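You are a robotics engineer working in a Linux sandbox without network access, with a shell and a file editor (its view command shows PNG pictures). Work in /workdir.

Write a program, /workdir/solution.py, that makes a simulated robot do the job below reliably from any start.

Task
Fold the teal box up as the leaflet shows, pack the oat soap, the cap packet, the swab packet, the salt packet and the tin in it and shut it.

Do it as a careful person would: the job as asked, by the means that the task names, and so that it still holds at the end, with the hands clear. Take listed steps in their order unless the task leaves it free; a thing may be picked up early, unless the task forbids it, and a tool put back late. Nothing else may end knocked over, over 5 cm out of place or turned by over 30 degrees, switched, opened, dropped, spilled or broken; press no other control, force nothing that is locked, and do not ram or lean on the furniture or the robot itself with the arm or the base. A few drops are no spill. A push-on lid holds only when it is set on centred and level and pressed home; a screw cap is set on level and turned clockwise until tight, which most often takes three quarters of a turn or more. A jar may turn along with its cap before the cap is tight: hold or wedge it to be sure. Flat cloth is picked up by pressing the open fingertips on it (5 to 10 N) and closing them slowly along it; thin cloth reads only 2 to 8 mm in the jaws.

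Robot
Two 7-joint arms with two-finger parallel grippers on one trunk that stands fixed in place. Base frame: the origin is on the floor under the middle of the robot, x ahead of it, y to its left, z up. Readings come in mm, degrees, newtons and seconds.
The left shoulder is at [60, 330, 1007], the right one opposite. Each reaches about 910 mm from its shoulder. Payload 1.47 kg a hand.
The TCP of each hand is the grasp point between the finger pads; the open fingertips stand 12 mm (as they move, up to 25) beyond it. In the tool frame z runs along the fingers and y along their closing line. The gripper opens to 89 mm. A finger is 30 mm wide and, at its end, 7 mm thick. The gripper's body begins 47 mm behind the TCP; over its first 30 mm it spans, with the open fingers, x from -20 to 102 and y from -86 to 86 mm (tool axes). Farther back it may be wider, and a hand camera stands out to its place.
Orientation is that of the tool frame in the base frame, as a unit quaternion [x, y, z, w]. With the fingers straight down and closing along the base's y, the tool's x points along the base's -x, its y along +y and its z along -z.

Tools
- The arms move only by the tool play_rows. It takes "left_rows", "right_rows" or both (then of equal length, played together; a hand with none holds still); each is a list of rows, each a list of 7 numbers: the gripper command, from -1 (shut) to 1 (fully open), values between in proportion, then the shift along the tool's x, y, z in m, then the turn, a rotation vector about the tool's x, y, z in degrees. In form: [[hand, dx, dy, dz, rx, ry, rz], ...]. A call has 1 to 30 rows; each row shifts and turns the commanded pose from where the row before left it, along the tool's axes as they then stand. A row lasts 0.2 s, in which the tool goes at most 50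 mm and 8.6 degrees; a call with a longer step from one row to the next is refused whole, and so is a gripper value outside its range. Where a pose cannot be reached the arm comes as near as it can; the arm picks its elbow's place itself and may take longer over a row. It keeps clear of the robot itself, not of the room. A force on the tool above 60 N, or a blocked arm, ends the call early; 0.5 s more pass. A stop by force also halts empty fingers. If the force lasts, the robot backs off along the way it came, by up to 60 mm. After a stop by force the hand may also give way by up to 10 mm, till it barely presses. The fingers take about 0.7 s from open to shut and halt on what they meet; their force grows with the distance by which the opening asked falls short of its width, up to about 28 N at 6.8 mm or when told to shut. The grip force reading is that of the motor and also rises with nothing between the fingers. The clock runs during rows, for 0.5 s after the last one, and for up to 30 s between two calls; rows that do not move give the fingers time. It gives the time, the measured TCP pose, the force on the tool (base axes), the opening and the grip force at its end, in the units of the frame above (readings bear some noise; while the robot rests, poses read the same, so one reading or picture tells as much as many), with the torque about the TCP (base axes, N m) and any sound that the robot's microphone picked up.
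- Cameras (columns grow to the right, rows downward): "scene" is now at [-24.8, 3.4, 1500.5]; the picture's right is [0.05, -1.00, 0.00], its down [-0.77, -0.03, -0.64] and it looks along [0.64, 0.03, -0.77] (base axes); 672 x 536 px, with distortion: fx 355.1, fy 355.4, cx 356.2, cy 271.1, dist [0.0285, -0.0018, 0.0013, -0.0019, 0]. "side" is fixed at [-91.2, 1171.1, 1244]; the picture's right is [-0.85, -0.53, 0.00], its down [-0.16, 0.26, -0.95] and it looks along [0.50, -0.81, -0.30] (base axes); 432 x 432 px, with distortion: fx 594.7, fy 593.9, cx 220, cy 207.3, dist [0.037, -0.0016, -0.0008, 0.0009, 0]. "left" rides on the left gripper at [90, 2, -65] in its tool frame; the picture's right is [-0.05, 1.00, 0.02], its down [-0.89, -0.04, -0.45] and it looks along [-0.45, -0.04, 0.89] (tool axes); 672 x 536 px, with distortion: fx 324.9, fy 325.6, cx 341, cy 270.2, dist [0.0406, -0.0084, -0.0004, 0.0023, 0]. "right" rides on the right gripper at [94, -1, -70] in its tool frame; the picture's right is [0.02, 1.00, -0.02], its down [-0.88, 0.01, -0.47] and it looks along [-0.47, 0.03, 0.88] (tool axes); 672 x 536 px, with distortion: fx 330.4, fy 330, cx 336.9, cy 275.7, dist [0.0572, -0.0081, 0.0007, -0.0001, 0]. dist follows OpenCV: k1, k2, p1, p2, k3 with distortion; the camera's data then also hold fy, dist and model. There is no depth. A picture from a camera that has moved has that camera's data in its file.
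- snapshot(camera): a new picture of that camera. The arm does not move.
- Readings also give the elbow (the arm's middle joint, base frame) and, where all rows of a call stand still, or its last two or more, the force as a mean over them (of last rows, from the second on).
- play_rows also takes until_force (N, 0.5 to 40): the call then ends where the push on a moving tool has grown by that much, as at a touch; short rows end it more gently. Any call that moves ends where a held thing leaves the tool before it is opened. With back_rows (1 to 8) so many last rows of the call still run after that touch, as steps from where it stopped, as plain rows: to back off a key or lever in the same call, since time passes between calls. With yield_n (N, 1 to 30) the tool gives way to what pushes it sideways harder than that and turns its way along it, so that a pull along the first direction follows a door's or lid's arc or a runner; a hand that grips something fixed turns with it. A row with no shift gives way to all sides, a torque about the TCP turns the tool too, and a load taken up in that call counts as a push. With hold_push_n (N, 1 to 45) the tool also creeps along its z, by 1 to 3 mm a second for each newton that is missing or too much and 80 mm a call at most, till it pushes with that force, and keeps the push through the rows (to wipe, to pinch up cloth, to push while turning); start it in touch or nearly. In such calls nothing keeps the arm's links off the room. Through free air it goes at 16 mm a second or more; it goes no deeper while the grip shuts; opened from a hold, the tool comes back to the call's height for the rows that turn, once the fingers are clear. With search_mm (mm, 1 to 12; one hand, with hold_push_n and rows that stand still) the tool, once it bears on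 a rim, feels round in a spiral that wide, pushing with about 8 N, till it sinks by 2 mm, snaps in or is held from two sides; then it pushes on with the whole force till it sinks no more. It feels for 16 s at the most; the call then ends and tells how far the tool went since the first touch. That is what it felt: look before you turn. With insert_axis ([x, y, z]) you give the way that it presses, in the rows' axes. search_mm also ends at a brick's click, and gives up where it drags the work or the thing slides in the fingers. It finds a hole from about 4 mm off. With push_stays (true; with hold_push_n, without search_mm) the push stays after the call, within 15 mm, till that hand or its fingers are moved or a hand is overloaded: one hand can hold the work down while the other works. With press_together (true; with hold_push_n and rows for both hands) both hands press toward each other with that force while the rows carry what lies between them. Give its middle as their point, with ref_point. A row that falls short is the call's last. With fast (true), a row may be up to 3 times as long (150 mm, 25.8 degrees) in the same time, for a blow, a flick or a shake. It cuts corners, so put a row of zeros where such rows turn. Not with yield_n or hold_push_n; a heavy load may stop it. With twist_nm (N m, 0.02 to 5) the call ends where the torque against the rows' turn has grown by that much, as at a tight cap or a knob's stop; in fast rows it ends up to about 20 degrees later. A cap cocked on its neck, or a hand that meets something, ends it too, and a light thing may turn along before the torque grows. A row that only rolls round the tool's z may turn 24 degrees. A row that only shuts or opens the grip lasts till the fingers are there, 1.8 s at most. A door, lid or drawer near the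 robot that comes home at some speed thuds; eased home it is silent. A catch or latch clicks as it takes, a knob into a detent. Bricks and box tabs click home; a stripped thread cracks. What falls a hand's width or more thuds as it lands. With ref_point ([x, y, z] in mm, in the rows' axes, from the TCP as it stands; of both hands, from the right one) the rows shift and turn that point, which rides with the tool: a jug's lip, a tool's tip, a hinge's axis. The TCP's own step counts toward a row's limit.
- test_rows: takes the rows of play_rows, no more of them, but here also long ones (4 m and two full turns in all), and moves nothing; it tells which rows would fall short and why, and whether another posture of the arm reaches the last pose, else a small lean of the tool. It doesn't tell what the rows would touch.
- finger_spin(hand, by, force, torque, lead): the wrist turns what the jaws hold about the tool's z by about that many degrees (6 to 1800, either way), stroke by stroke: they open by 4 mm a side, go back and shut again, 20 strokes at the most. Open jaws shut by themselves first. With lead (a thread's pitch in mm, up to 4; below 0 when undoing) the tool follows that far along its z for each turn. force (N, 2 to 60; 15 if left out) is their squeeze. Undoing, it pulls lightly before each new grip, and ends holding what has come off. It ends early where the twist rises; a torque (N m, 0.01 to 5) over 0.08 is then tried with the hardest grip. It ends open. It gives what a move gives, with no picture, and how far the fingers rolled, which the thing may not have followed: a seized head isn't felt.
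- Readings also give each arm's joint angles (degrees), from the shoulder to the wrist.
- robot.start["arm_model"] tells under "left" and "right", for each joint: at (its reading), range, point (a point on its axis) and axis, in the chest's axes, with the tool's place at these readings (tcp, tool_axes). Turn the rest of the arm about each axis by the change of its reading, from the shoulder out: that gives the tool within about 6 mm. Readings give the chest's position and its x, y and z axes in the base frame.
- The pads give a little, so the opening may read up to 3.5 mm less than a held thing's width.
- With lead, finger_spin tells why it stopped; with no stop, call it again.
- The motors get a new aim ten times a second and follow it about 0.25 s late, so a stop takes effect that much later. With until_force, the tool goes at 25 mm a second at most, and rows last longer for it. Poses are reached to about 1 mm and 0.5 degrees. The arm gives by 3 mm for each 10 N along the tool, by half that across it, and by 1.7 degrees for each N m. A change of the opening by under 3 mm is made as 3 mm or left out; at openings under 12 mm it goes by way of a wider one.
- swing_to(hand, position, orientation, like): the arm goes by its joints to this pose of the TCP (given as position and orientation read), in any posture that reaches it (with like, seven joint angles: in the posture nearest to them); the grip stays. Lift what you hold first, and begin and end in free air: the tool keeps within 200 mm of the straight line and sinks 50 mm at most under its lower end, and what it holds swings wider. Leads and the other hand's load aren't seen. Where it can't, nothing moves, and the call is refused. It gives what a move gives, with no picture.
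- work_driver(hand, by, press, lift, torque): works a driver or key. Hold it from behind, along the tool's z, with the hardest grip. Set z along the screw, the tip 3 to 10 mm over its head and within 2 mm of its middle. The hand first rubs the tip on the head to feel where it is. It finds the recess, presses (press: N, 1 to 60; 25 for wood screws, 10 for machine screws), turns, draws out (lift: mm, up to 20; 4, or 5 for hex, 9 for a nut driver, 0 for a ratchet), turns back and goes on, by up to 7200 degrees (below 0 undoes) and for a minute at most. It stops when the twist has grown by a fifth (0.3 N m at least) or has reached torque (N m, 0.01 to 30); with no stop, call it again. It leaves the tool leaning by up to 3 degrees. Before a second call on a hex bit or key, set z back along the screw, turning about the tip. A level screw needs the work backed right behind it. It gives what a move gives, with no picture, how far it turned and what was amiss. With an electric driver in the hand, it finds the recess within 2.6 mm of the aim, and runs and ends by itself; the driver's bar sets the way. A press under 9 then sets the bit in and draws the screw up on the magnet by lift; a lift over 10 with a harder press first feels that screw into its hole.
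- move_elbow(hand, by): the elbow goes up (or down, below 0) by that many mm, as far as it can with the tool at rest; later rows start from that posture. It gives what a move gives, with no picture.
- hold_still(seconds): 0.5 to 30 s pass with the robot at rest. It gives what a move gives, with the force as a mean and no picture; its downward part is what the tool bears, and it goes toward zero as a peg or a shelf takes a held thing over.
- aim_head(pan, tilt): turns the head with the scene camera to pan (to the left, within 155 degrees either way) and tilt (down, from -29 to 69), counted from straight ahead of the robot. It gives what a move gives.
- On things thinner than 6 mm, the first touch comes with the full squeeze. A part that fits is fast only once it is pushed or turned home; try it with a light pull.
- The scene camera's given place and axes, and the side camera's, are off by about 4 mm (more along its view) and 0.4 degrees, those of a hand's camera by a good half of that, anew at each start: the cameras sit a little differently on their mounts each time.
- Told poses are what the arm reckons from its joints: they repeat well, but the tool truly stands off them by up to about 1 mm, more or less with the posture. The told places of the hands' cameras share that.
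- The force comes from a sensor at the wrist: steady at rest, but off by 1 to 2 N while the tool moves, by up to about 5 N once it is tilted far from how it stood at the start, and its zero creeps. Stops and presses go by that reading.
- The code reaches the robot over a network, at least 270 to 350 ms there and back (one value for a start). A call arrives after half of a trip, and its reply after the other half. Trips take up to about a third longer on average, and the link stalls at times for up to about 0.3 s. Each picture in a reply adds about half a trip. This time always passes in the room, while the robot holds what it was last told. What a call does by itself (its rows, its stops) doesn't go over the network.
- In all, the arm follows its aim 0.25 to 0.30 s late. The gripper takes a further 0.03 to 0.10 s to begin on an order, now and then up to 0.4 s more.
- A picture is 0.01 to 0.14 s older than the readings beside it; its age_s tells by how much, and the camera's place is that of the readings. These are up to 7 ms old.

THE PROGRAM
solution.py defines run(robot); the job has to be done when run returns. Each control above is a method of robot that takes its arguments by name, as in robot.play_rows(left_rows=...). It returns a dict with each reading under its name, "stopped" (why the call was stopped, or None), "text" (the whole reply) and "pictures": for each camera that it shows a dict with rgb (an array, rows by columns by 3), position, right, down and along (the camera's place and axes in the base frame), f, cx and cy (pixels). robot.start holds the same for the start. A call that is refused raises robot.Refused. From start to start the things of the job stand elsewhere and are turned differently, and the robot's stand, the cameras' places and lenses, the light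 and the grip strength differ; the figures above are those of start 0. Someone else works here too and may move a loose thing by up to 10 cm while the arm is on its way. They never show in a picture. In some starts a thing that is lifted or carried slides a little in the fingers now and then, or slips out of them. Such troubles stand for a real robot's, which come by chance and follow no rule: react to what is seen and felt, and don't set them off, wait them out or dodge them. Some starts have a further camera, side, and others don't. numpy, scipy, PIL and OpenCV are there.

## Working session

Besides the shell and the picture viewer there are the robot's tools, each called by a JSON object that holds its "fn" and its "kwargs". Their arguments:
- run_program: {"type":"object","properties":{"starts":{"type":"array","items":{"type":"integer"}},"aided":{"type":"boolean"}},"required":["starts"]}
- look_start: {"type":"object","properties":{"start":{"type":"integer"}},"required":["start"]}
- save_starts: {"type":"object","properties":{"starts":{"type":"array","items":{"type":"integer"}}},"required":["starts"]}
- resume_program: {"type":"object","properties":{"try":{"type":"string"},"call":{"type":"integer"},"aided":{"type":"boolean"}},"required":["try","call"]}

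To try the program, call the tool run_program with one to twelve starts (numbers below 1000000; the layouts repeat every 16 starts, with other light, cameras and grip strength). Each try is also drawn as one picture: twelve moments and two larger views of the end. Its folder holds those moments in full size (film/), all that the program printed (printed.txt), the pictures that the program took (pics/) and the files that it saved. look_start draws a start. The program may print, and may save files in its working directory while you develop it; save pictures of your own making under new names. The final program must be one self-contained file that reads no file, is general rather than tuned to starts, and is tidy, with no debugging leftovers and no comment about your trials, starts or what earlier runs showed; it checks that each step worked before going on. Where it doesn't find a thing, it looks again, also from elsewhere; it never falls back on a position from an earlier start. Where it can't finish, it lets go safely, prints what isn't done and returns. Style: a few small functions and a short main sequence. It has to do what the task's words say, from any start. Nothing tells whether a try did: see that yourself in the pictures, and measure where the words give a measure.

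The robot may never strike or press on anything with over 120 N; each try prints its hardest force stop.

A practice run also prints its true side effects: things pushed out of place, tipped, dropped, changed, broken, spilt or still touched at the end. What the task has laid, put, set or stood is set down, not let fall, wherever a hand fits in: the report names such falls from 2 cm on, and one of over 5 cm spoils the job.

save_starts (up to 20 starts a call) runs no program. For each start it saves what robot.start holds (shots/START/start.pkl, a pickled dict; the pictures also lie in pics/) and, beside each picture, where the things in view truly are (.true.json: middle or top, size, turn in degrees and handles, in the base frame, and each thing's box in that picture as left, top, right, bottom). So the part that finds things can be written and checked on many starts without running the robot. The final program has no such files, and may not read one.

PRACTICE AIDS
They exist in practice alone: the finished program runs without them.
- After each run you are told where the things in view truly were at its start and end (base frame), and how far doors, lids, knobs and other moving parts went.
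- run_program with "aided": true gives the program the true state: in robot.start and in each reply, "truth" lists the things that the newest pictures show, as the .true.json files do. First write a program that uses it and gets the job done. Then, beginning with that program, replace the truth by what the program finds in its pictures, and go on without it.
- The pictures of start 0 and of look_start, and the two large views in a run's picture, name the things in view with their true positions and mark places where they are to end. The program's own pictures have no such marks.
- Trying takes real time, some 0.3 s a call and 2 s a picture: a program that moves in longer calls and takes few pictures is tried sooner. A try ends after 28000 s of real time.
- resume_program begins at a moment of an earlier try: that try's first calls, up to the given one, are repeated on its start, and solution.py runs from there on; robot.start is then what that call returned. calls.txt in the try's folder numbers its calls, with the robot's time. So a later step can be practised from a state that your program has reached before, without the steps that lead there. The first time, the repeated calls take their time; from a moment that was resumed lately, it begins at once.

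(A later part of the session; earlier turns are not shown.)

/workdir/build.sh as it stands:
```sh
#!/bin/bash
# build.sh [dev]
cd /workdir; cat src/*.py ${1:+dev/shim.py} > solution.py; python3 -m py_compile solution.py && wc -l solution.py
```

{"fn": "run_program", "kwargs": {"starts": [5009,5010,5011,5012,5013,5014,5015,5016]}}

```text
start 5009: the program ran to its end; ended at 1292 s after 618 calls; force stops 0; side effects: none; picture: runs/103_start5009/film.png
truly, at the start (base frame, mm): teal box middle [609.0, -215.0, 746.0], turned -15.0 degrees; oat soap middle [825.0, 206.0, 755.0], turned 73.0 degrees; teal box inside top [609.0, -214.0, 747.0], turned -15.0 degrees; cap packet middle [539.0, -588.0, 754.0], turned -31.0 degrees; swab packet middle [454.0, -450.0, 754.0], turned 98.0 degrees; salt packet middle [597.0, 237.0, 755.0], turned -133.0 degrees; tin middle [754.0, -457.0, 755.0], turned -32.0 degrees; teal box left lid wing middle [569.0, 32.0, 746.0], turned to 0.0 degrees (shut 90.0, open 0.0); teal box left back ear middle [531.0, -77.0, 746.0], turned to 0.0 degrees (shut 90.0, open 0.0); teal box left side middle [502.0, -187.0, 746.0], turned to -0.0 degrees (shut 90.0, open 0.0); teal box lid middle [666.0, 2.0, 746.0], turned to 0.0 degrees (shut 90.0, open 0.0); teal box back wall middle [638.0, -104.0, 746.0], turned to -0.0 degrees (shut 90.0, open 0.0)
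truly, at the end (base frame, mm): teal box middle [506.0, -122.0, 747.0], turned -6.0 degrees; oat soap middle [825.0, 206.0, 755.0], turned 73.0 degrees; teal box inside top [506.0, -121.0, 748.0], turned -6.0 degrees; cap packet middle [539.0, -588.0, 754.0], turned -31.0 degrees; swab packet middle [454.0, -450.0, 754.0], turned 98.0 degrees; salt packet middle [609.0, 348.0, 755.0], turned -132.0 degrees; tin middle [754.0, -457.0, 755.0], turned -32.0 degrees
truly, parts that move: teal box left lid wing turns from 90 (shut) to 0 (open) degrees: 0 at the start, 0 to 0 on the way, 0 at the end; teal box left back ear turns from 90 (shut) to 0 (open) degrees: 0 at the start, -31.2 to 157.3 on the way, 90.5 at the end; teal box left side turns from 90 (shut) to 0 (open) degrees: -0 at the start, -0 to 151 on the way, 88.6 at the end; teal box lid turns from 90 (shut) to 0 (open) degrees: 0 at the start, -0.5 to 0 on the way, 0 at the end; teal box back wall turns from 90 (shut) to 0 (open) degrees: -0 at the start, -0 to 0.4 on the way, -0 at the end; teal box inner wall turns from 90 (shut) to 0 (open) degrees: -0 at the start, -0 to 118.6 on the way, 67 at the end; teal box left front ear turns from 90 (shut) to 0 (open) degrees: -0 at the start, -31.3 to 163.9 on the way, 89.2 at the end; teal box right side turns from 90 (shut) to 0 (open) degrees: -0 at the start, -0 to 153.4 on the way, 89.7 at the end
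A step went wrong: the front wall sprang back too far.
A step went wrong: the front wall sprang back too far.
A step went wrong: the front wall sprang back too far.
A step went wrong: the front wall sprang back too far.
A step went wrong: the front wall sprang back too far.
A step went wrong: the front wall sprang back too far.
A step went wrong: the front wall sprang back too far.
Not done: roll over the inner wall, fold up the far wing, fold up the near wing, fold up the flap, touch up the far wing, touch up the near wing, swing up the back wall, pack the oat soap, pack the cap packet, pack the swab packet, pack the salt packet, pack the tin, check on the oat soap, check on the cap packet, check on the swab packet, check on the salt packet, check on the tin, look over the box, shut the lid

start 5010: the program ran to its end; ended at 1648 s after 817 calls; force stops 0; side effects: none; picture: runs/103_start5010/film.png
truly, at the start (base frame, mm): teal box middle [537.0, -25.0, 740.0], turned 31.0 degrees; oat soap middle [438.0, 391.0, 748.0], turned 14.0 degrees; teal box inside top [536.0, -24.0, 741.0], turned 31.0 degrees; cap packet middle [702.0, -275.0, 748.0], turned 3.0 degrees; swab packet middle [844.0, -213.0, 748.0], turned 38.0 degrees; salt packet middle [504.0, -289.0, 748.0], turned 47.0 degrees; tin middle [569.0, 358.0, 748.0], turned -33.0 degrees; teal box right back ear middle [574.0, 129.0, 740.0], turned to 0.0 degrees (shut 90.0, open 0.0); teal box right lid wing middle [508.0, 223.0, 740.0], turned to 0.0 degrees (shut 90.0, open 0.0); teal box back wall middle [479.0, 73.0, 740.0], turned to -0.0 degrees (shut 90.0, open 0.0); teal box lid middle [422.0, 169.0, 740.0], turned to -0.0 degrees (shut 90.0, open 0.0); teal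 box right side middle [632.0, 31.0, 740.0], turned to -0.0 degrees (shut 90.0, open 0.0); teal box lid flap middle [368.0, 260.0, 740.0], turned to 0.0 degrees (shut 90.0, open 0.0); teal box left back ear middle [384.0, 17.0, 740.0], turned to 0.0 degrees (shut 90.0, open 0.0); teal box left lid wing middle [333.0, 120.0, 740.0], turned to 0.0 degrees (shut 90.0, open 0.0); teal box left front ear middle [500.0, -179.0, 740.0], turned to -0.0 degrees (shut 90.0, open 0.0)
truly, at the end (base frame, mm): teal box middle [498.0, -122.0, 740.0], turned 4.0 degrees; oat soap middle [450.0, -149.0, 750.0], turned -86.0 degrees; teal box inside top [498.0, -120.0, 741.0], turned 4.0 degrees; cap packet middle [461.0, -78.0, 750.0], turned -86.0 degrees; swab packet middle [541.0, -145.0, 750.0], turned -86.0 degrees; salt packet middle [499.0, -149.0, 750.0], turned 95.0 degrees; tin middle [530.0, -74.0, 750.0], turned -130.0 degrees
truly, parts that move: teal box right back ear turns from 90 (shut) to 0 (open) degrees: 0 at the start, -34.4 to 157 on the way, 89.5 at the end; teal box right lid wing turns from 90 (shut) to 0 (open) degrees: 0 at the start, 0 to 164.4 on the way, 95.9 at the end; teal box back wall turns from 90 (shut) to 0 (open) degrees: -0 at the start, -0.3 to 90.5 on the way, 87.9 at the end; teal box lid turns from 90 (shut) to 0 (open) degrees: -0 at the start, -1.4 to 93.5 on the way, 93.5 at the end; teal box right side turns from 90 (shut) to 0 (open) degrees: -0 at the start, -0 to 151.8 on the way, 89.4 at the end; teal box lid flap turns from 90 (shut) to 0 (open) degrees: 0 at the start, 0 to 103.2 on the way, 86.4 at the end; teal box left back ear turns from 90 (shut) to 0 (open) degrees: 0 at the start, -49.3 to 157.3 on the way, 89.5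 at the end; teal box left lid wing turns from 90 (shut) to 0 (open) degrees: 0 at the start, 0 to 163.8 on the way, 95.7 at the end
A step went wrong: the far side sprang back too far.
A step went wrong: stopped in row 10 (right hand): the held thing left the tool; the commanded pose is now the measured one.
The box is folded, packed and shut.

start 5011: the program ran to its end; ended at 1565 s after 746 calls; force stops 0; side effects: none; picture: runs/103_start5011/film.png
truly, at the start (base frame, mm): teal box middle [446.0, -73.0, 750.0], turned -21.0 degrees; oat soap middle [381.0, -348.0, 759.0], turned 174.0 degrees; teal box inside top [447.0, -72.0, 751.0], turned -21.0 degrees; cap packet middle [494.0, 341.0, 758.0], turned -98.0 degrees; swab packet middle [567.0, -319.0, 759.0], turned 68.0 degrees; salt packet middle [652.0, 328.0, 759.0], turned -27.0 degrees; tin middle [627.0, -388.0, 758.0], turned -40.0 degrees; teal box left lid wing middle [433.0, 176.0, 750.0], turned to 0.0 degrees (shut 90.0, open 0.0); teal box lid middle [527.0, 137.0, 750.0], turned to 0.0 degrees (shut 90.0, open 0.0); teal box left back ear middle [384.0, 72.0, 750.0], turned to 0.0 degrees (shut 90.0, open 0.0); teal box back wall middle [487.0, 33.0, 750.0], turned to -0.0 degrees (shut 90.0, open 0.0); teal box lid flap middle [565.0, 236.0, 750.0], turned to 0.0 degrees (shut 90.0, open 0.0); teal box inner wall middle [385.0, -234.0, 750.0], turned to -0.0 degrees (shut 90.0, open 0.0); teal box wall top middle [395.0, -207.0, 750.0], turned to -0.0 degrees (shut 90.0, open 0.0); teal box right lid wing middle [623.0, 104.0, 750.0], turned to 0.0 degrees (shut 90.0, open 0.0); teal box front wall middle [406.0, -180.0, 750.0], turned to -0.0 degrees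 (shut 90.0, open 0.0)
truly, at the end (base frame, mm): teal box middle [397.0, -121.0, 750.0], turned 3.0 degrees; oat soap middle [350.0, -147.0, 761.0], turned -87.0 degrees; teal box inside top [397.0, -120.0, 751.0], turned 3.0 degrees; cap packet middle [361.0, -76.0, 760.0], turned 94.0 degrees; swab packet middle [440.0, -147.0, 761.0], turned 93.0 degrees; salt packet middle [398.0, -147.0, 761.0], turned -87.0 degrees; tin middle [430.0, -70.0, 760.0], turned -94.0 degrees
truly, parts that move: teal box left lid wing turns from 90 (shut) to 0 (open) degrees: 0 at the start, 0 to 164.1 on the way, 95.9 at the end; teal box lid turns from 90 (shut) to 0 (open) degrees: 0 at the start, -1.5 to 93.2 on the way, 93.2 at the end; teal box left back ear turns from 90 (shut) to 0 (open) degrees: 0 at the start, -43.4 to 164.4 on the way, 92.8 at the end; teal box back wall turns from 90 (shut) to 0 (open) degrees: -0 at the start, -0 to 90.6 on the way, 88 at the end; teal box lid flap turns from 90 (shut) to 0 (open) degrees: 0 at the start, 0 to 104.1 on the way, 86.8 at the end; teal box inner wall turns from 90 (shut) to 0 (open) degrees: -0 at the start, -0 to 106.6 on the way, 91.8 at the end; teal box wall top turns from 90 (shut) to 0 (open) degrees: -0 at the start, -0.2 to 99.1 on the way, 87.4 at the end; teal box right lid wing turns from 90 (shut) to 0 (open) degrees: 0 at the start, 0 to 162.3 on the way, 95.1 at the end
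A step went wrong: the tin has moved.
The box is folded, packed and shut.

start 5012: the program ran to its end; ended at 1487 s after 713 calls; force stops 0; side effects: none; picture: runs/103_start5012/film.png
truly, at the start (base frame, mm): teal box middle [592.0, -180.0, 738.0], turned 9.0 degrees; oat soap middle [724.0, 234.0, 747.0], turned -143.0 degrees; teal box inside top [591.0, -179.0, 739.0], turned 9.0 degrees; cap packet middle [424.0, -362.0, 746.0], turned 85.0 degrees; swab packet middle [567.0, 217.0, 746.0], turned 88.0 degrees; salt packet middle [560.0, -439.0, 747.0], turned 28.0 degrees; tin middle [611.0, -552.0, 747.0], turned -173.0 degrees; teal box left lid wing middle [456.0, 30.0, 738.0], turned to 0.0 degrees (shut 90.0, open 0.0); teal box lid flap middle [541.0, 147.0, 738.0], turned to 0.0 degrees (shut 90.0, open 0.0); teal box lid middle [557.0, 42.0, 738.0], turned to 0.0 degrees (shut 90.0, open 0.0); teal box left back ear middle [465.0, -85.0, 738.0], turned to 0.0 degrees (shut 90.0, open 0.0); teal box back wall middle [574.0, -67.0, 738.0], turned to -0.0 degrees (shut 90.0, open 0.0); teal box right lid wing middle [657.0, 61.0, 738.0], turned to 0.0 degrees (shut 90.0, open 0.0); teal box left front ear middle [500.0, -310.0, 738.0], turned to -0.0 degrees (shut 90.0, open 0.0); teal box left side middle [482.0, -197.0, 738.0], turned to -0.0 degrees (shut 90.0, open 0.0); teal box right back ear middle [683.0, -51.0, 738.0], turned to 0.0 degrees (shut 90.0, open 0.0)
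truly, at the end (base frame, mm): teal box middle [509.0, -130.0, 738.0], turned -8.0 degrees; oat soap middle [457.0, -145.0, 749.0], turned -99.0 degrees; teal box inside top [510.0, -128.0, 739.0], turned -8.0 degrees; cap packet middle [481.0, -80.0, 748.0], turned 81.0 degrees; swab packet middle [545.0, -162.0, 748.0], turned -99.0 degrees; salt packet middle [505.0, -157.0, 749.0], turned 82.0 degrees; tin middle [550.0, -88.0, 749.0], turned 107.0 degrees
truly, parts that move: teal box left lid wing turns from 90 (shut) to 0 (open) degrees: 0 at the start, 0 to 167 on the way, 95.8 at the end; teal box lid flap turns from 90 (shut) to 0 (open) degrees: 0 at the start, 0 to 103.2 on the way, 86.7 at the end; teal box lid turns from 90 (shut) to 0 (open) degrees: 0 at the start, -1.5 to 93.2 on the way, 93.2 at the end; teal box left back ear turns from 90 (shut) to 0 (open) degrees: 0 at the start, -38.3 to 157.2 on the way, 89.5 at the end; teal box back wall turns from 90 (shut) to 0 (open) degrees: -0 at the start, -0.1 to 90.5 on the way, 87.7 at the end; teal box right lid wing turns from 90 (shut) to 0 (open) degrees: 0 at the start, 0 to 165.1 on the way, 96.5 at the end; teal box left front ear turns from 90 (shut) to 0 (open) degrees: -0 at the start, -38.4 to 159.5 on the way, 89.6 at the end; teal box left side turns from 90 (shut) to 0 (open) degrees: -0 at the start, -0 to 152.5 on the way, 90.1 at the end
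The box is folded, packed and shut.

start 5013: the program ran to its end; ended at 1649 s after 785 calls; force stops 0; side effects: guest soap broken; picture: runs/103_start5013/film.png
truly, at the start (base frame, mm): teal box middle [491.0, 7.0, 750.0], turned -21.0 degrees; oat soap middle [637.0, -168.0, 759.0], turned 4.0 degrees; teal box inside top [491.0, 8.0, 751.0], turned -21.0 degrees; cap packet middle [588.0, -345.0, 758.0], turned 9.0 degrees; swab packet middle [476.0, -343.0, 759.0], turned 18.0 degrees; salt packet middle [478.0, 422.0, 759.0], turned 35.0 degrees; tin middle [700.0, 376.0, 758.0], turned 157.0 degrees; teal box inner wall middle [428.0, -154.0, 750.0], turned to -0.0 degrees (shut 90.0, open 0.0); teal box wall top middle [439.0, -127.0, 750.0], turned to -0.0 degrees (shut 90.0, open 0.0); teal box front wall middle [449.0, -100.0, 750.0], turned to -0.0 degrees (shut 90.0, open 0.0); teal box right front ear middle [552.0, -139.0, 750.0], turned to -0.0 degrees (shut 90.0, open 0.0); teal box left front ear middle [347.0, -59.0, 750.0], turned to -0.0 degrees (shut 90.0, open 0.0); teal box left back ear middle [429.0, 153.0, 750.0], turned to 0.0 degrees (shut 90.0, open 0.0); teal box back wall middle [532.0, 113.0, 750.0], turned to -0.0 degrees (shut 90.0, open 0.0); teal box left side middle [388.0, 47.0, 750.0], turned to -0.0 degrees (shut 90.0, open 0.0); teal box left lid wing middle [479.0, 257.0, 750.0], turned to 0.0 degrees (shut 90.0, open 0.0)
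truly, at the end (base frame, mm): teal box middle [408.0, -123.0, 750.0], turned -8.0 degrees; oat soap middle [352.0, -139.0, 761.0], turned -98.0 degrees; teal box inside top [408.0, -122.0, 751.0], turned -8.0 degrees; cap packet middle [379.0, -73.0, 760.0], turned -8.0 degrees; swab packet middle [441.0, -157.0, 761.0], turned 82.0 degrees; salt packet middle [402.0, -149.0, 761.0], turned 82.0 degrees; tin middle [448.0, -80.0, 760.0], turned 58.0 degrees; teal box wall top middle [396.0, -207.0, 804.0], turned to 88.0 degrees (shut 90.0, open 0.0)
truly, parts that move: teal box inner wall turns from 90 (shut) to 0 (open) degrees: -0 at the start, -0 to 99.2 on the way, 91.3 at the end; teal box wall top turns from 90 (shut) to 0 (open) degrees: -0 at the start, -0 to 97.7 on the way, 88 at the end; teal box front wall turns from 90 (shut) to 0 (open) degrees: -0 at the start, -0 to 90.8 on the way, 89.5 at the end; teal box right front ear turns from 90 (shut) to 0 (open) degrees: -0 at the start, -45.1 to 159.6 on the way, 89.6 at the end; teal box left front ear turns from 90 (shut) to 0 (open) degrees: -0 at the start, -30.8 to 161.5 on the way, 89.6 at the end; teal box left back ear turns from 90 (shut) to 0 (open) degrees: 0 at the start, -30.7 to 156.2 on the way, 89.6 at the end; teal box back wall turns from 90 (shut) to 0 (open) degrees: -0 at the start, -0.1 to 90.5 on the way, 89.4 at the end; teal box left side turns from 90 (shut) to 0 (open) degrees: -0 at the start, -0 to 151 on the way, 89.4 at the end
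A step went wrong: the jaws missed the oat soap.
A step went wrong: stopped in row 10 (right hand): the held thing left the tool; the commanded pose is now the measured one.
A step went wrong: stopped in row 14 (left hand): the held thing left the tool; the commanded pose is now the measured one.
The box is folded, packed and shut.

start 5014: the program ran to its end; ended at 1431 s after 711 calls; force stops 0; side effects: none; picture: runs/103_start5014/film.png
truly, at the start (base frame, mm): teal box middle [436.0, 95.0, 739.0], turned 148.0 degrees; oat soap middle [443.0, 344.0, 748.0], turned 109.0 degrees; teal box inside top [435.0, 94.0, 740.0], turned 148.0 degrees; cap packet middle [556.0, 359.0, 747.0], turned -136.0 degrees; swab packet middle [576.0, -490.0, 747.0], turned 170.0 degrees; salt packet middle [702.0, -255.0, 748.0], turned 19.0 degrees; tin middle [408.0, -312.0, 748.0], turned 176.0 degrees; teal box front wall middle [496.0, 192.0, 739.0], turned to -0.0 degrees (shut 90.0, open 0.0); teal box right side middle [342.0, 153.0, 739.0], turned to -0.0 degrees (shut 90.0, open 0.0); teal box right front ear middle [402.0, 250.0, 739.0], turned to -0.0 degrees (shut 90.0, open 0.0); teal box wall top middle [511.0, 217.0, 739.0], turned to -0.0 degrees (shut 90.0, open 0.0); teal box left lid wing middle [402.0, -153.0, 739.0], turned to 0.0 degrees (shut 90.0, open 0.0); teal box inner wall middle [527.0, 242.0, 739.0], turned to -0.0 degrees (shut 90.0, open 0.0); teal box left side middle [530.0, 37.0, 739.0], turned to -0.0 degrees (shut 90.0, open 0.0); teal box left front ear middle [590.0, 134.0, 739.0], turned to -0.0 degrees (shut 90.0, open 0.0); teal box lid middle [318.0, -96.0, 739.0], turned to -0.0 degrees (shut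 90.0, open 0.0)
truly, at the end (base frame, mm): teal box middle [402.0, 128.0, 739.0], turned 178.0 degrees; oat soap middle [357.0, 154.0, 750.0], turned 88.0 degrees; teal box inside top [402.0, 126.0, 740.0], turned 178.0 degrees; cap packet middle [366.0, 81.0, 749.0], turned -92.0 degrees; swab packet middle [446.0, 150.0, 749.0], turned -94.0 degrees; salt packet middle [403.0, 147.0, 750.0], turned 89.0 degrees; tin middle [434.0, 75.0, 750.0], turned -8.0 degrees
truly, parts that move: teal box front wall turns from 90 (shut) to 0 (open) degrees: -0 at the start, -0 to 90.8 on the way, 89.5 at the end; teal box right side turns from 90 (shut) to 0 (open) degrees: -0 at the start, -0 to 155.3 on the way, 91.2 at the end; teal box right front ear turns from 90 (shut) to 0 (open) degrees: -0 at the start, -50.4 to 164.8 on the way, 90 at the end; teal box wall top turns from 90 (shut) to 0 (open) degrees: -0 at the start, -0.3 to 89 on the way, 87.5 at the end; teal box left lid wing turns from 90 (shut) to 0 (open) degrees: 0 at the start, 0 to 164 on the way, 95.8 at the end; teal box inner wall turns from 90 (shut) to 0 (open) degrees: -0 at the start, -0 to 105.7 on the way, 91.7 at the end; teal box left side turns from 90 (shut) to 0 (open) degrees: -0 at the start, -0 to 158.1 on the way, 90.8 at the end; teal box left front ear turns from 90 (shut) to 0 (open) degrees: -0 at the start, -60.9 to 163.3 on the way, 89.6 at the end
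The box is folded, packed and shut.

start 5015: the program ran to its end; ended at 1666 s after 757 calls; force stops 0; side effects: none; picture: runs/103_start5015/film.png
truly, at the start (base frame, mm): teal box middle [589.0, 94.0, 738.0], turned -5.0 degrees; oat soap middle [426.0, 431.0, 747.0], turned 139.0 degrees; teal box inside top [589.0, 95.0, 739.0], turned -5.0 degrees; cap packet middle [753.0, 486.0, 746.0], turned 140.0 degrees; swab packet middle [857.0, -94.0, 745.0], turned 34.0 degrees; salt packet middle [691.0, -251.0, 747.0], turned -17.0 degrees; tin middle [517.0, -165.0, 747.0], turned -168.0 degrees; teal box left lid wing middle [506.0, 330.0, 738.0], turned to 0.0 degrees (shut 90.0, open 0.0); teal box left front ear middle [469.0, -11.0, 738.0], turned to -0.0 degrees (shut 90.0, open 0.0); teal box left back ear middle [488.0, 216.0, 738.0], turned to 0.0 degrees (shut 90.0, open 0.0); teal box inner wall middle [574.0, -78.0, 738.0], turned to -0.0 degrees (shut 90.0, open 0.0); teal box wall top middle [577.0, -49.0, 738.0], turned to -0.0 degrees (shut 90.0, open 0.0); teal box front wall middle [579.0, -20.0, 738.0], turned to -0.0 degrees (shut 90.0, open 0.0); teal box lid middle [607.0, 318.0, 738.0], turned to 0.0 degrees (shut 90.0, open 0.0); teal box back wall middle [598.0, 208.0, 738.0], turned to -0.0 degrees (shut 90.0, open 0.0); teal box lid flap middle [616.0, 424.0, 738.0], turned to 0.0 degrees (shut 90.0, open 0.0)
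truly, at the end (base frame, mm): teal box middle [499.0, -122.0, 738.0], turned 6.0 degrees; oat soap middle [451.0, -152.0, 749.0], turned 96.0 degrees; teal box inside top [498.0, -120.0, 739.0], turned 6.0 degrees; cap packet middle [459.0, -79.0, 748.0], turned 6.0 degrees; swab packet middle [542.0, -145.0, 747.0], turned -84.0 degrees; salt packet middle [501.0, -147.0, 749.0], turned -84.0 degrees; tin middle [529.0, -71.0, 749.0], turned 146.0 degrees
truly, parts that move: teal box left lid wing turns from 90 (shut) to 0 (open) degrees: 0 at the start, 0 to 159.7 on the way, 93.6 at the end; teal box left front ear turns from 90 (shut) to 0 (open) degrees: -0 at the start, -32.7 to 158.1 on the way, 89.6 at the end; teal box left back ear turns from 90 (shut) to 0 (open) degrees: 0 at the start, -32.6 to 154.8 on the way, 89.6 at the end; teal box inner wall turns from 90 (shut) to 0 (open) degrees: -0 at the start, -0 to 105.6 on the way, 90.4 at the end; teal box wall top turns from 90 (shut) to 0 (open) degrees: -0 at the start, -0 to 99.7 on the way, 88.9 at the end; teal box front wall turns from 90 (shut) to 0 (open) degrees: -0 at the start, -0 to 90.8 on the way, 89.5 at the end; teal box lid turns from 90 (shut) to 0 (open) degrees: 0 at the start, -1.4 to 91.5 on the way, 91.5 at the end; teal box back wall turns from 90 (shut) to 0 (open) degrees: -0 at the start, -0.5 to 90.5 on the way, 89.9 at the end
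A step went wrong: the cap packet has moved.
The box is folded, packed and shut.

start 5016: the program ran to its end; ended at 1586 s after 766 calls; force stops 0; side effects: none; picture: runs/103_start5016/film.png
truly, at the start (base frame, mm): teal box middle [576.0, -74.0, 738.0], turned 16.0 degrees; oat soap middle [600.0, -467.0, 747.0], turned -50.0 degrees; teal box inside top [576.0, -73.0, 739.0], turned 16.0 degrees; cap packet middle [456.0, -390.0, 746.0], turned -156.0 degrees; swab packet middle [830.0, 393.0, 746.0], turned 108.0 degrees; salt packet middle [698.0, -293.0, 747.0], turned 106.0 degrees; tin middle [624.0, 461.0, 747.0], turned -101.0 degrees; teal box left lid wing middle [416.0, 118.0, 738.0], turned to 0.0 degrees (shut 90.0, open 0.0); teal box lid middle [514.0, 142.0, 738.0], turned to 0.0 degrees (shut 90.0, open 0.0); teal box lid flap middle [485.0, 244.0, 738.0], turned to 0.0 degrees (shut 90.0, open 0.0); teal box left back ear middle [439.0, 5.0, 738.0], turned to 0.0 degrees (shut 90.0, open 0.0); teal box back wall middle [545.0, 36.0, 738.0], turned to -0.0 degrees (shut 90.0, open 0.0); teal box right lid wing middle [611.0, 173.0, 738.0], turned to 0.0 degrees (shut 90.0, open 0.0); teal box right back ear middle [651.0, 65.0, 738.0], turned to 0.0 degrees (shut 90.0, open 0.0); teal box left front ear middle [501.0, -214.0, 738.0], turned to -0.0 degrees (shut 90.0, open 0.0); teal box left side middle [470.0, -104.0, 738.0], turned to -0.0 degrees (shut 90.0, open 0.0)
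truly, at the end (base frame, mm): teal box middle [472.0, -132.0, 738.0], turned -2.0 degrees; oat soap middle [423.0, -156.0, 749.0], turned -91.0 degrees; teal box inside top [473.0, -131.0, 739.0], turned -2.0 degrees; cap packet middle [440.0, -85.0, 748.0], turned 178.0 degrees; swab packet middle [514.0, -161.0, 748.0], turned -91.0 degrees; salt packet middle [472.0, -159.0, 749.0], turned 89.0 degrees; tin middle [509.0, -86.0, 749.0], turned 162.0 degrees
truly, parts that move: teal box left lid wing turns from 90 (shut) to 0 (open) degrees: 0 at the start, 0 to 161.1 on the way, 94.3 at the end; teal box lid turns from 90 (shut) to 0 (open) degrees: 0 at the start, -1.5 to 94.2 on the way, 94.2 at the end; teal box lid flap turns from 90 (shut) to 0 (open) degrees: 0 at the start, 0 to 104.9 on the way, 85.6 at the end; teal box left back ear turns from 90 (shut) to 0 (open) degrees: 0 at the start, -44.5 to 157.5 on the way, 89.5 at the end; teal box back wall turns from 90 (shut) to 0 (open) degrees: -0 at the start, -0.1 to 90.5 on the way, 87.9 at the end; teal box right lid wing turns from 90 (shut) to 0 (open) degrees: 0 at the start, 0 to 162.8 on the way, 95.3 at the end; teal box right back ear turns from 90 (shut) to 0 (open) degrees: 0 at the start, -27.7 to 154 on the way, 89.5 at the end; teal box left front ear turns from 90 (shut) to 0 (open) degrees: -0 at the start, -44.5 to 162.2 on the way, 89.6 at the end
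A step went wrong: the near side sprang back too far.
The box is folded, packed and shut.
```

```bash
cd /workdir; ./build.sh dev; head -5 runs/103_start5013/calls.txt; ls runs/103_start5013 runs/103_start5013/pics | head -20
```

```text
1517 solution.py
1 1.2 s hold_still
2 4.6 s swing_to
3 6.0 s hold_still
4 9.2 s swing_to
5 10.6 s hold_still
runs/103_start5013:
calls.txt
film
film.png
pics
printed.txt
solution.py

runs/103_start5013/pics:
000_left.json
000_left.png
000_right.json
000_right.png
000_scene.json
000_scene.png
000_side.json
000_side.png
009_scene.json
009_scene.png
011_left.json
```

View /workdir/runs/103_start5009/film.png

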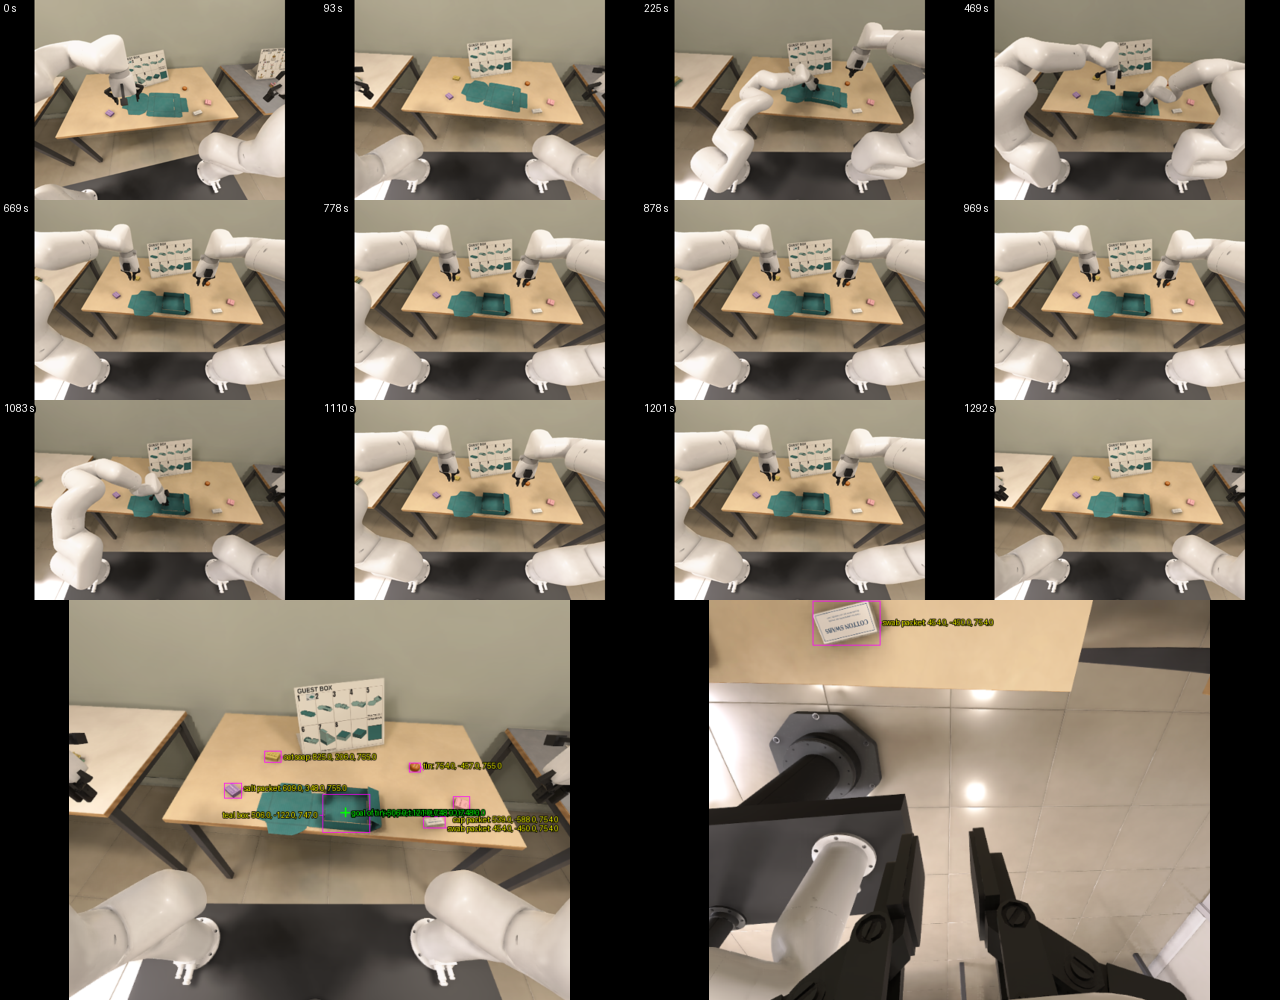

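{"fn": "run_program", "kwargs": {"starts": [5009,5013,5010,5016], "aided": true}}

```text
start 5009: the program ran to its end; ended at 1513 s after 727 calls; force stops 0; side effects: none; picture: runs/104_start5009/film.png
truly, at the start (base frame, mm): teal box middle [609.0, -215.0, 746.0], turned -15.0 degrees; oat soap middle [825.0, 206.0, 755.0], turned 73.0 degrees; teal box inside top [609.0, -214.0, 747.0], turned -15.0 degrees; cap packet middle [539.0, -588.0, 754.0], turned -31.0 degrees; swab packet middle [454.0, -450.0, 754.0], turned 98.0 degrees; salt packet middle [597.0, 237.0, 755.0], turned -133.0 degrees; tin middle [754.0, -457.0, 755.0], turned -32.0 degrees; teal box left lid wing middle [569.0, 32.0, 746.0], turned to 0.0 degrees (shut 90.0, open 0.0); teal box left back ear middle [531.0, -77.0, 746.0], turned to 0.0 degrees (shut 90.0, open 0.0); teal box left side middle [502.0, -187.0, 746.0], turned to -0.0 degrees (shut 90.0, open 0.0); teal box lid middle [666.0, 2.0, 746.0], turned to 0.0 degrees (shut 90.0, open 0.0); teal box back wall middle [638.0, -104.0, 746.0], turned to -0.0 degrees (shut 90.0, open 0.0)
truly, at the end (base frame, mm): teal box middle [508.0, -123.0, 746.0], turned -7.0 degrees; oat soap middle [458.0, -141.0, 757.0], turned 83.0 degrees; teal box inside top [509.0, -122.0, 747.0], turned -7.0 degrees; cap packet middle [481.0, -74.0, 756.0], turned -98.0 degrees; swab packet middle [546.0, -156.0, 756.0], turned 83.0 degrees; salt packet middle [505.0, -149.0, 757.0], turned -97.0 degrees; tin middle [548.0, -82.0, 757.0], turned -123.0 degrees
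truly, parts that move: teal box left lid wing turns from 90 (shut) to 0 (open) degrees: 0 at the start, 0 to 160.9 on the way, 94.3 at the end; teal box left back ear turns from 90 (shut) to 0 (open) degrees: 0 at the start, -33.6 to 166.3 on the way, 94.4 at the end; teal box left side turns from 90 (shut) to 0 (open) degrees: -0 at the start, -0 to 151.5 on the way, 89.3 at the end; teal box lid turns from 90 (shut) to 0 (open) degrees: 0 at the start, -1.4 to 92.1 on the way, 92.1 at the end; teal box back wall turns from 90 (shut) to 0 (open) degrees: -0 at the start, -0.1 to 90.6 on the way, 88.2 at the end; teal box inner wall turns from 90 (shut) to 0 (open) degrees: -0 at the start, -0 to 105.9 on the way, 92.2 at the end; teal box left front ear turns from 90 (shut) to 0 (open) degrees: -0 at the start, -33.7 to 159.2 on the way, 89.6 at the end; teal box right side turns from 90 (shut) to 0 (open) degrees: -0 at the start, -0 to 151 on the way, 89.3 at the end
A step went wrong: the salt packet has moved.
The box is folded, packed and shut.

start 5013: the program ran to its end; ended at 1612 s after 747 calls; force stops 0; side effects: none; picture: runs/104_start5013/film.png
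truly, at the start (base frame, mm): teal box middle [491.0, 7.0, 750.0], turned -21.0 degrees; oat soap middle [637.0, -168.0, 759.0], turned 4.0 degrees; teal box inside top [491.0, 8.0, 751.0], turned -21.0 degrees; cap packet middle [588.0, -345.0, 758.0], turned 9.0 degrees; swab packet middle [476.0, -343.0, 759.0], turned 18.0 degrees; salt packet middle [478.0, 422.0, 759.0], turned 35.0 degrees; tin middle [700.0, 376.0, 758.0], turned 157.0 degrees; teal box inner wall middle [428.0, -154.0, 750.0], turned to -0.0 degrees (shut 90.0, open 0.0); teal box wall top middle [439.0, -127.0, 750.0], turned to -0.0 degrees (shut 90.0, open 0.0); teal box front wall middle [449.0, -100.0, 750.0], turned to -0.0 degrees (shut 90.0, open 0.0); teal box right front ear middle [552.0, -139.0, 750.0], turned to -0.0 degrees (shut 90.0, open 0.0); teal box left front ear middle [347.0, -59.0, 750.0], turned to -0.0 degrees (shut 90.0, open 0.0); teal box left back ear middle [429.0, 153.0, 750.0], turned to 0.0 degrees (shut 90.0, open 0.0); teal box back wall middle [532.0, 113.0, 750.0], turned to -0.0 degrees (shut 90.0, open 0.0); teal box left side middle [388.0, 47.0, 750.0], turned to -0.0 degrees (shut 90.0, open 0.0); teal box left lid wing middle [479.0, 257.0, 750.0], turned to 0.0 degrees (shut 90.0, open 0.0)
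truly, at the end (base frame, mm): teal box middle [405.0, -127.0, 750.0], turned -9.0 degrees; oat soap middle [350.0, -143.0, 761.0], turned -99.0 degrees; teal box inside top [405.0, -126.0, 751.0], turned -9.0 degrees; cap packet middle [378.0, -75.0, 760.0], turned -9.0 degrees; swab packet middle [440.0, -162.0, 761.0], turned 81.0 degrees; salt packet middle [399.0, -153.0, 761.0], turned -100.0 degrees; tin middle [446.0, -84.0, 760.0], turned 44.0 degrees; teal box wall top middle [391.0, -211.0, 804.0], turned to 87.7 degrees (shut 90.0, open 0.0)
truly, parts that move: teal box inner wall turns from 90 (shut) to 0 (open) degrees: -0 at the start, -0 to 104.1 on the way, 91.6 at the end; teal box wall top turns from 90 (shut) to 0 (open) degrees: -0 at the start, -0.1 to 92.3 on the way, 87.7 at the end; teal box front wall turns from 90 (shut) to 0 (open) degrees: -0 at the start, -0 to 90.8 on the way, 89.5 at the end; teal box right front ear turns from 90 (shut) to 0 (open) degrees: -0 at the start, -49.6 to 157.1 on the way, 89.6 at the end; teal box left front ear turns from 90 (shut) to 0 (open) degrees: -0 at the start, -49.2 to 166.4 on the way, 89.7 at the end; teal box left back ear turns from 90 (shut) to 0 (open) degrees: 0 at the start, -49.1 to 157.9 on the way, 89.6 at the end; teal box back wall turns from 90 (shut) to 0 (open) degrees: -0 at the start, -0.1 to 90.5 on the way, 87.9 at the end; teal box left side turns from 90 (shut) to 0 (open) degrees: -0 at the start, -0 to 155 on the way, 91 at the end
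A step went wrong: stopped in row 3 (left hand): the held thing left the tool; the commanded pose is now the measured one.
The box is folded, packed and shut.

start 5010: the program ran to its end; ended at 1498 s after 715 calls; force stops 0; side effects: none; picture: runs/104_start5010/film.png
truly, at the start (base frame, mm): teal box middle [537.0, -25.0, 740.0], turned 31.0 degrees; oat soap middle [438.0, 391.0, 748.0], turned 14.0 degrees; teal box inside top [536.0, -24.0, 741.0], turned 31.0 degrees; cap packet middle [702.0, -275.0, 748.0], turned 3.0 degrees; swab packet middle [844.0, -213.0, 748.0], turned 38.0 degrees; salt packet middle [504.0, -289.0, 748.0], turned 47.0 degrees; tin middle [569.0, 358.0, 748.0], turned -33.0 degrees; teal box right back ear middle [574.0, 129.0, 740.0], turned to 0.0 degrees (shut 90.0, open 0.0); teal box right lid wing middle [508.0, 223.0, 740.0], turned to 0.0 degrees (shut 90.0, open 0.0); teal box back wall middle [479.0, 73.0, 740.0], turned to -0.0 degrees (shut 90.0, open 0.0); teal box lid middle [422.0, 169.0, 740.0], turned to -0.0 degrees (shut 90.0, open 0.0); teal box right side middle [632.0, 31.0, 740.0], turned to -0.0 degrees (shut 90.0, open 0.0); teal box lid flap middle [368.0, 260.0, 740.0], turned to 0.0 degrees (shut 90.0, open 0.0); teal box left back ear middle [384.0, 17.0, 740.0], turned to 0.0 degrees (shut 90.0, open 0.0); teal box left lid wing middle [333.0, 120.0, 740.0], turned to 0.0 degrees (shut 90.0, open 0.0); teal box left front ear middle [500.0, -179.0, 740.0], turned to -0.0 degrees (shut 90.0, open 0.0)
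truly, at the end (base frame, mm): teal box middle [502.0, -125.0, 740.0], turned 4.0 degrees; oat soap middle [453.0, -153.0, 750.0], turned -86.0 degrees; teal box inside top [502.0, -124.0, 741.0], turned 4.0 degrees; cap packet middle [465.0, -81.0, 750.0], turned -86.0 degrees; swab packet middle [546.0, -149.0, 750.0], turned -86.0 degrees; salt packet middle [504.0, -153.0, 750.0], turned 95.0 degrees; tin middle [533.0, -77.0, 750.0], turned -131.0 degrees
truly, parts that move: teal box right back ear turns from 90 (shut) to 0 (open) degrees: 0 at the start, -27.7 to 156.6 on the way, 89.6 at the end; teal box right lid wing turns from 90 (shut) to 0 (open) degrees: 0 at the start, 0 to 165.1 on the way, 96.6 at the end; teal box back wall turns from 90 (shut) to 0 (open) degrees: -0 at the start, -0.1 to 90.5 on the way, 88.4 at the end; teal box lid turns from 90 (shut) to 0 (open) degrees: -0 at the start, -2.4 to 93.7 on the way, 93.7 at the end; teal box right side turns from 90 (shut) to 0 (open) degrees: -0 at the start, -0 to 150.3 on the way, 89.5 at the end; teal box lid flap turns from 90 (shut) to 0 (open) degrees: 0 at the start, 0 to 104.8 on the way, 86.3 at the end; teal box left back ear turns from 90 (shut) to 0 (open) degrees: 0 at the start, -50.7 to 156.6 on the way, 89.7 at the end; teal box left lid wing turns from 90 (shut) to 0 (open) degrees: 0 at the start, 0 to 164.3 on the way, 96 at the end
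The box is folded, packed and shut.

start 5016: the program ran to its end; ended at 1737 s after 833 calls; force stops 0; side effects: none; picture: runs/104_start5016/film.png
truly, at the start (base frame, mm): teal box middle [576.0, -74.0, 738.0], turned 16.0 degrees; oat soap middle [600.0, -467.0, 747.0], turned -50.0 degrees; teal box inside top [576.0, -73.0, 739.0], turned 16.0 degrees; cap packet middle [456.0, -390.0, 746.0], turned -156.0 degrees; swab packet middle [830.0, 393.0, 746.0], turned 108.0 degrees; salt packet middle [698.0, -293.0, 747.0], turned 106.0 degrees; tin middle [624.0, 461.0, 747.0], turned -101.0 degrees; teal box left lid wing middle [416.0, 118.0, 738.0], turned to 0.0 degrees (shut 90.0, open 0.0); teal box lid middle [514.0, 142.0, 738.0], turned to 0.0 degrees (shut 90.0, open 0.0); teal box lid flap middle [485.0, 244.0, 738.0], turned to 0.0 degrees (shut 90.0, open 0.0); teal box left back ear middle [439.0, 5.0, 738.0], turned to 0.0 degrees (shut 90.0, open 0.0); teal box back wall middle [545.0, 36.0, 738.0], turned to -0.0 degrees (shut 90.0, open 0.0); teal box right lid wing middle [611.0, 173.0, 738.0], turned to 0.0 degrees (shut 90.0, open 0.0); teal box right back ear middle [651.0, 65.0, 738.0], turned to 0.0 degrees (shut 90.0, open 0.0); teal box left front ear middle [501.0, -214.0, 738.0], turned to -0.0 degrees (shut 90.0, open 0.0); teal box left side middle [470.0, -104.0, 738.0], turned to -0.0 degrees (shut 90.0, open 0.0)
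truly, at the end (base frame, mm): teal box middle [480.0, -127.0, 738.0], turned -3.0 degrees; oat soap middle [431.0, -147.0, 749.0], turned -93.0 degrees; teal box inside top [480.0, -125.0, 739.0], turned -3.0 degrees; cap packet middle [448.0, -80.0, 748.0], turned 177.0 degrees; swab packet middle [518.0, -156.0, 748.0], turned -93.0 degrees; salt packet middle [478.0, -154.0, 749.0], turned 88.0 degrees; tin middle [517.0, -80.0, 749.0], turned 149.0 degrees
truly, parts that move: teal box left lid wing turns from 90 (shut) to 0 (open) degrees: 0 at the start, 0 to 163.5 on the way, 95.8 at the end; teal box lid turns from 90 (shut) to 0 (open) degrees: 0 at the start, -1.4 to 93.9 on the way, 93.9 at the end; teal box lid flap turns from 90 (shut) to 0 (open) degrees: 0 at the start, 0 to 105 on the way, 85.9 at the end; teal box left back ear turns from 90 (shut) to 0 (open) degrees: 0 at the start, -35.6 to 154 on the way, 89.5 at the end; teal box back wall turns from 90 (shut) to 0 (open) degrees: -0 at the start, -0.1 to 90.5 on the way, 87.9 at the end; teal box right lid wing turns from 90 (shut) to 0 (open) degrees: 0 at the start, 0 to 165.3 on the way, 96.5 at the end; teal box right back ear turns from 90 (shut) to 0 (open) degrees: 0 at the start, -27.7 to 156.4 on the way, 89.5 at the end; teal box left front ear turns from 90 (shut) to 0 (open) degrees: -0 at the start, -35.6 to 159.7 on the way, 89.6 at the end
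A step went wrong: the near side sprang back too far.
A step went wrong: the near side sprang back too far.
The box is folded, packed and shut.
```

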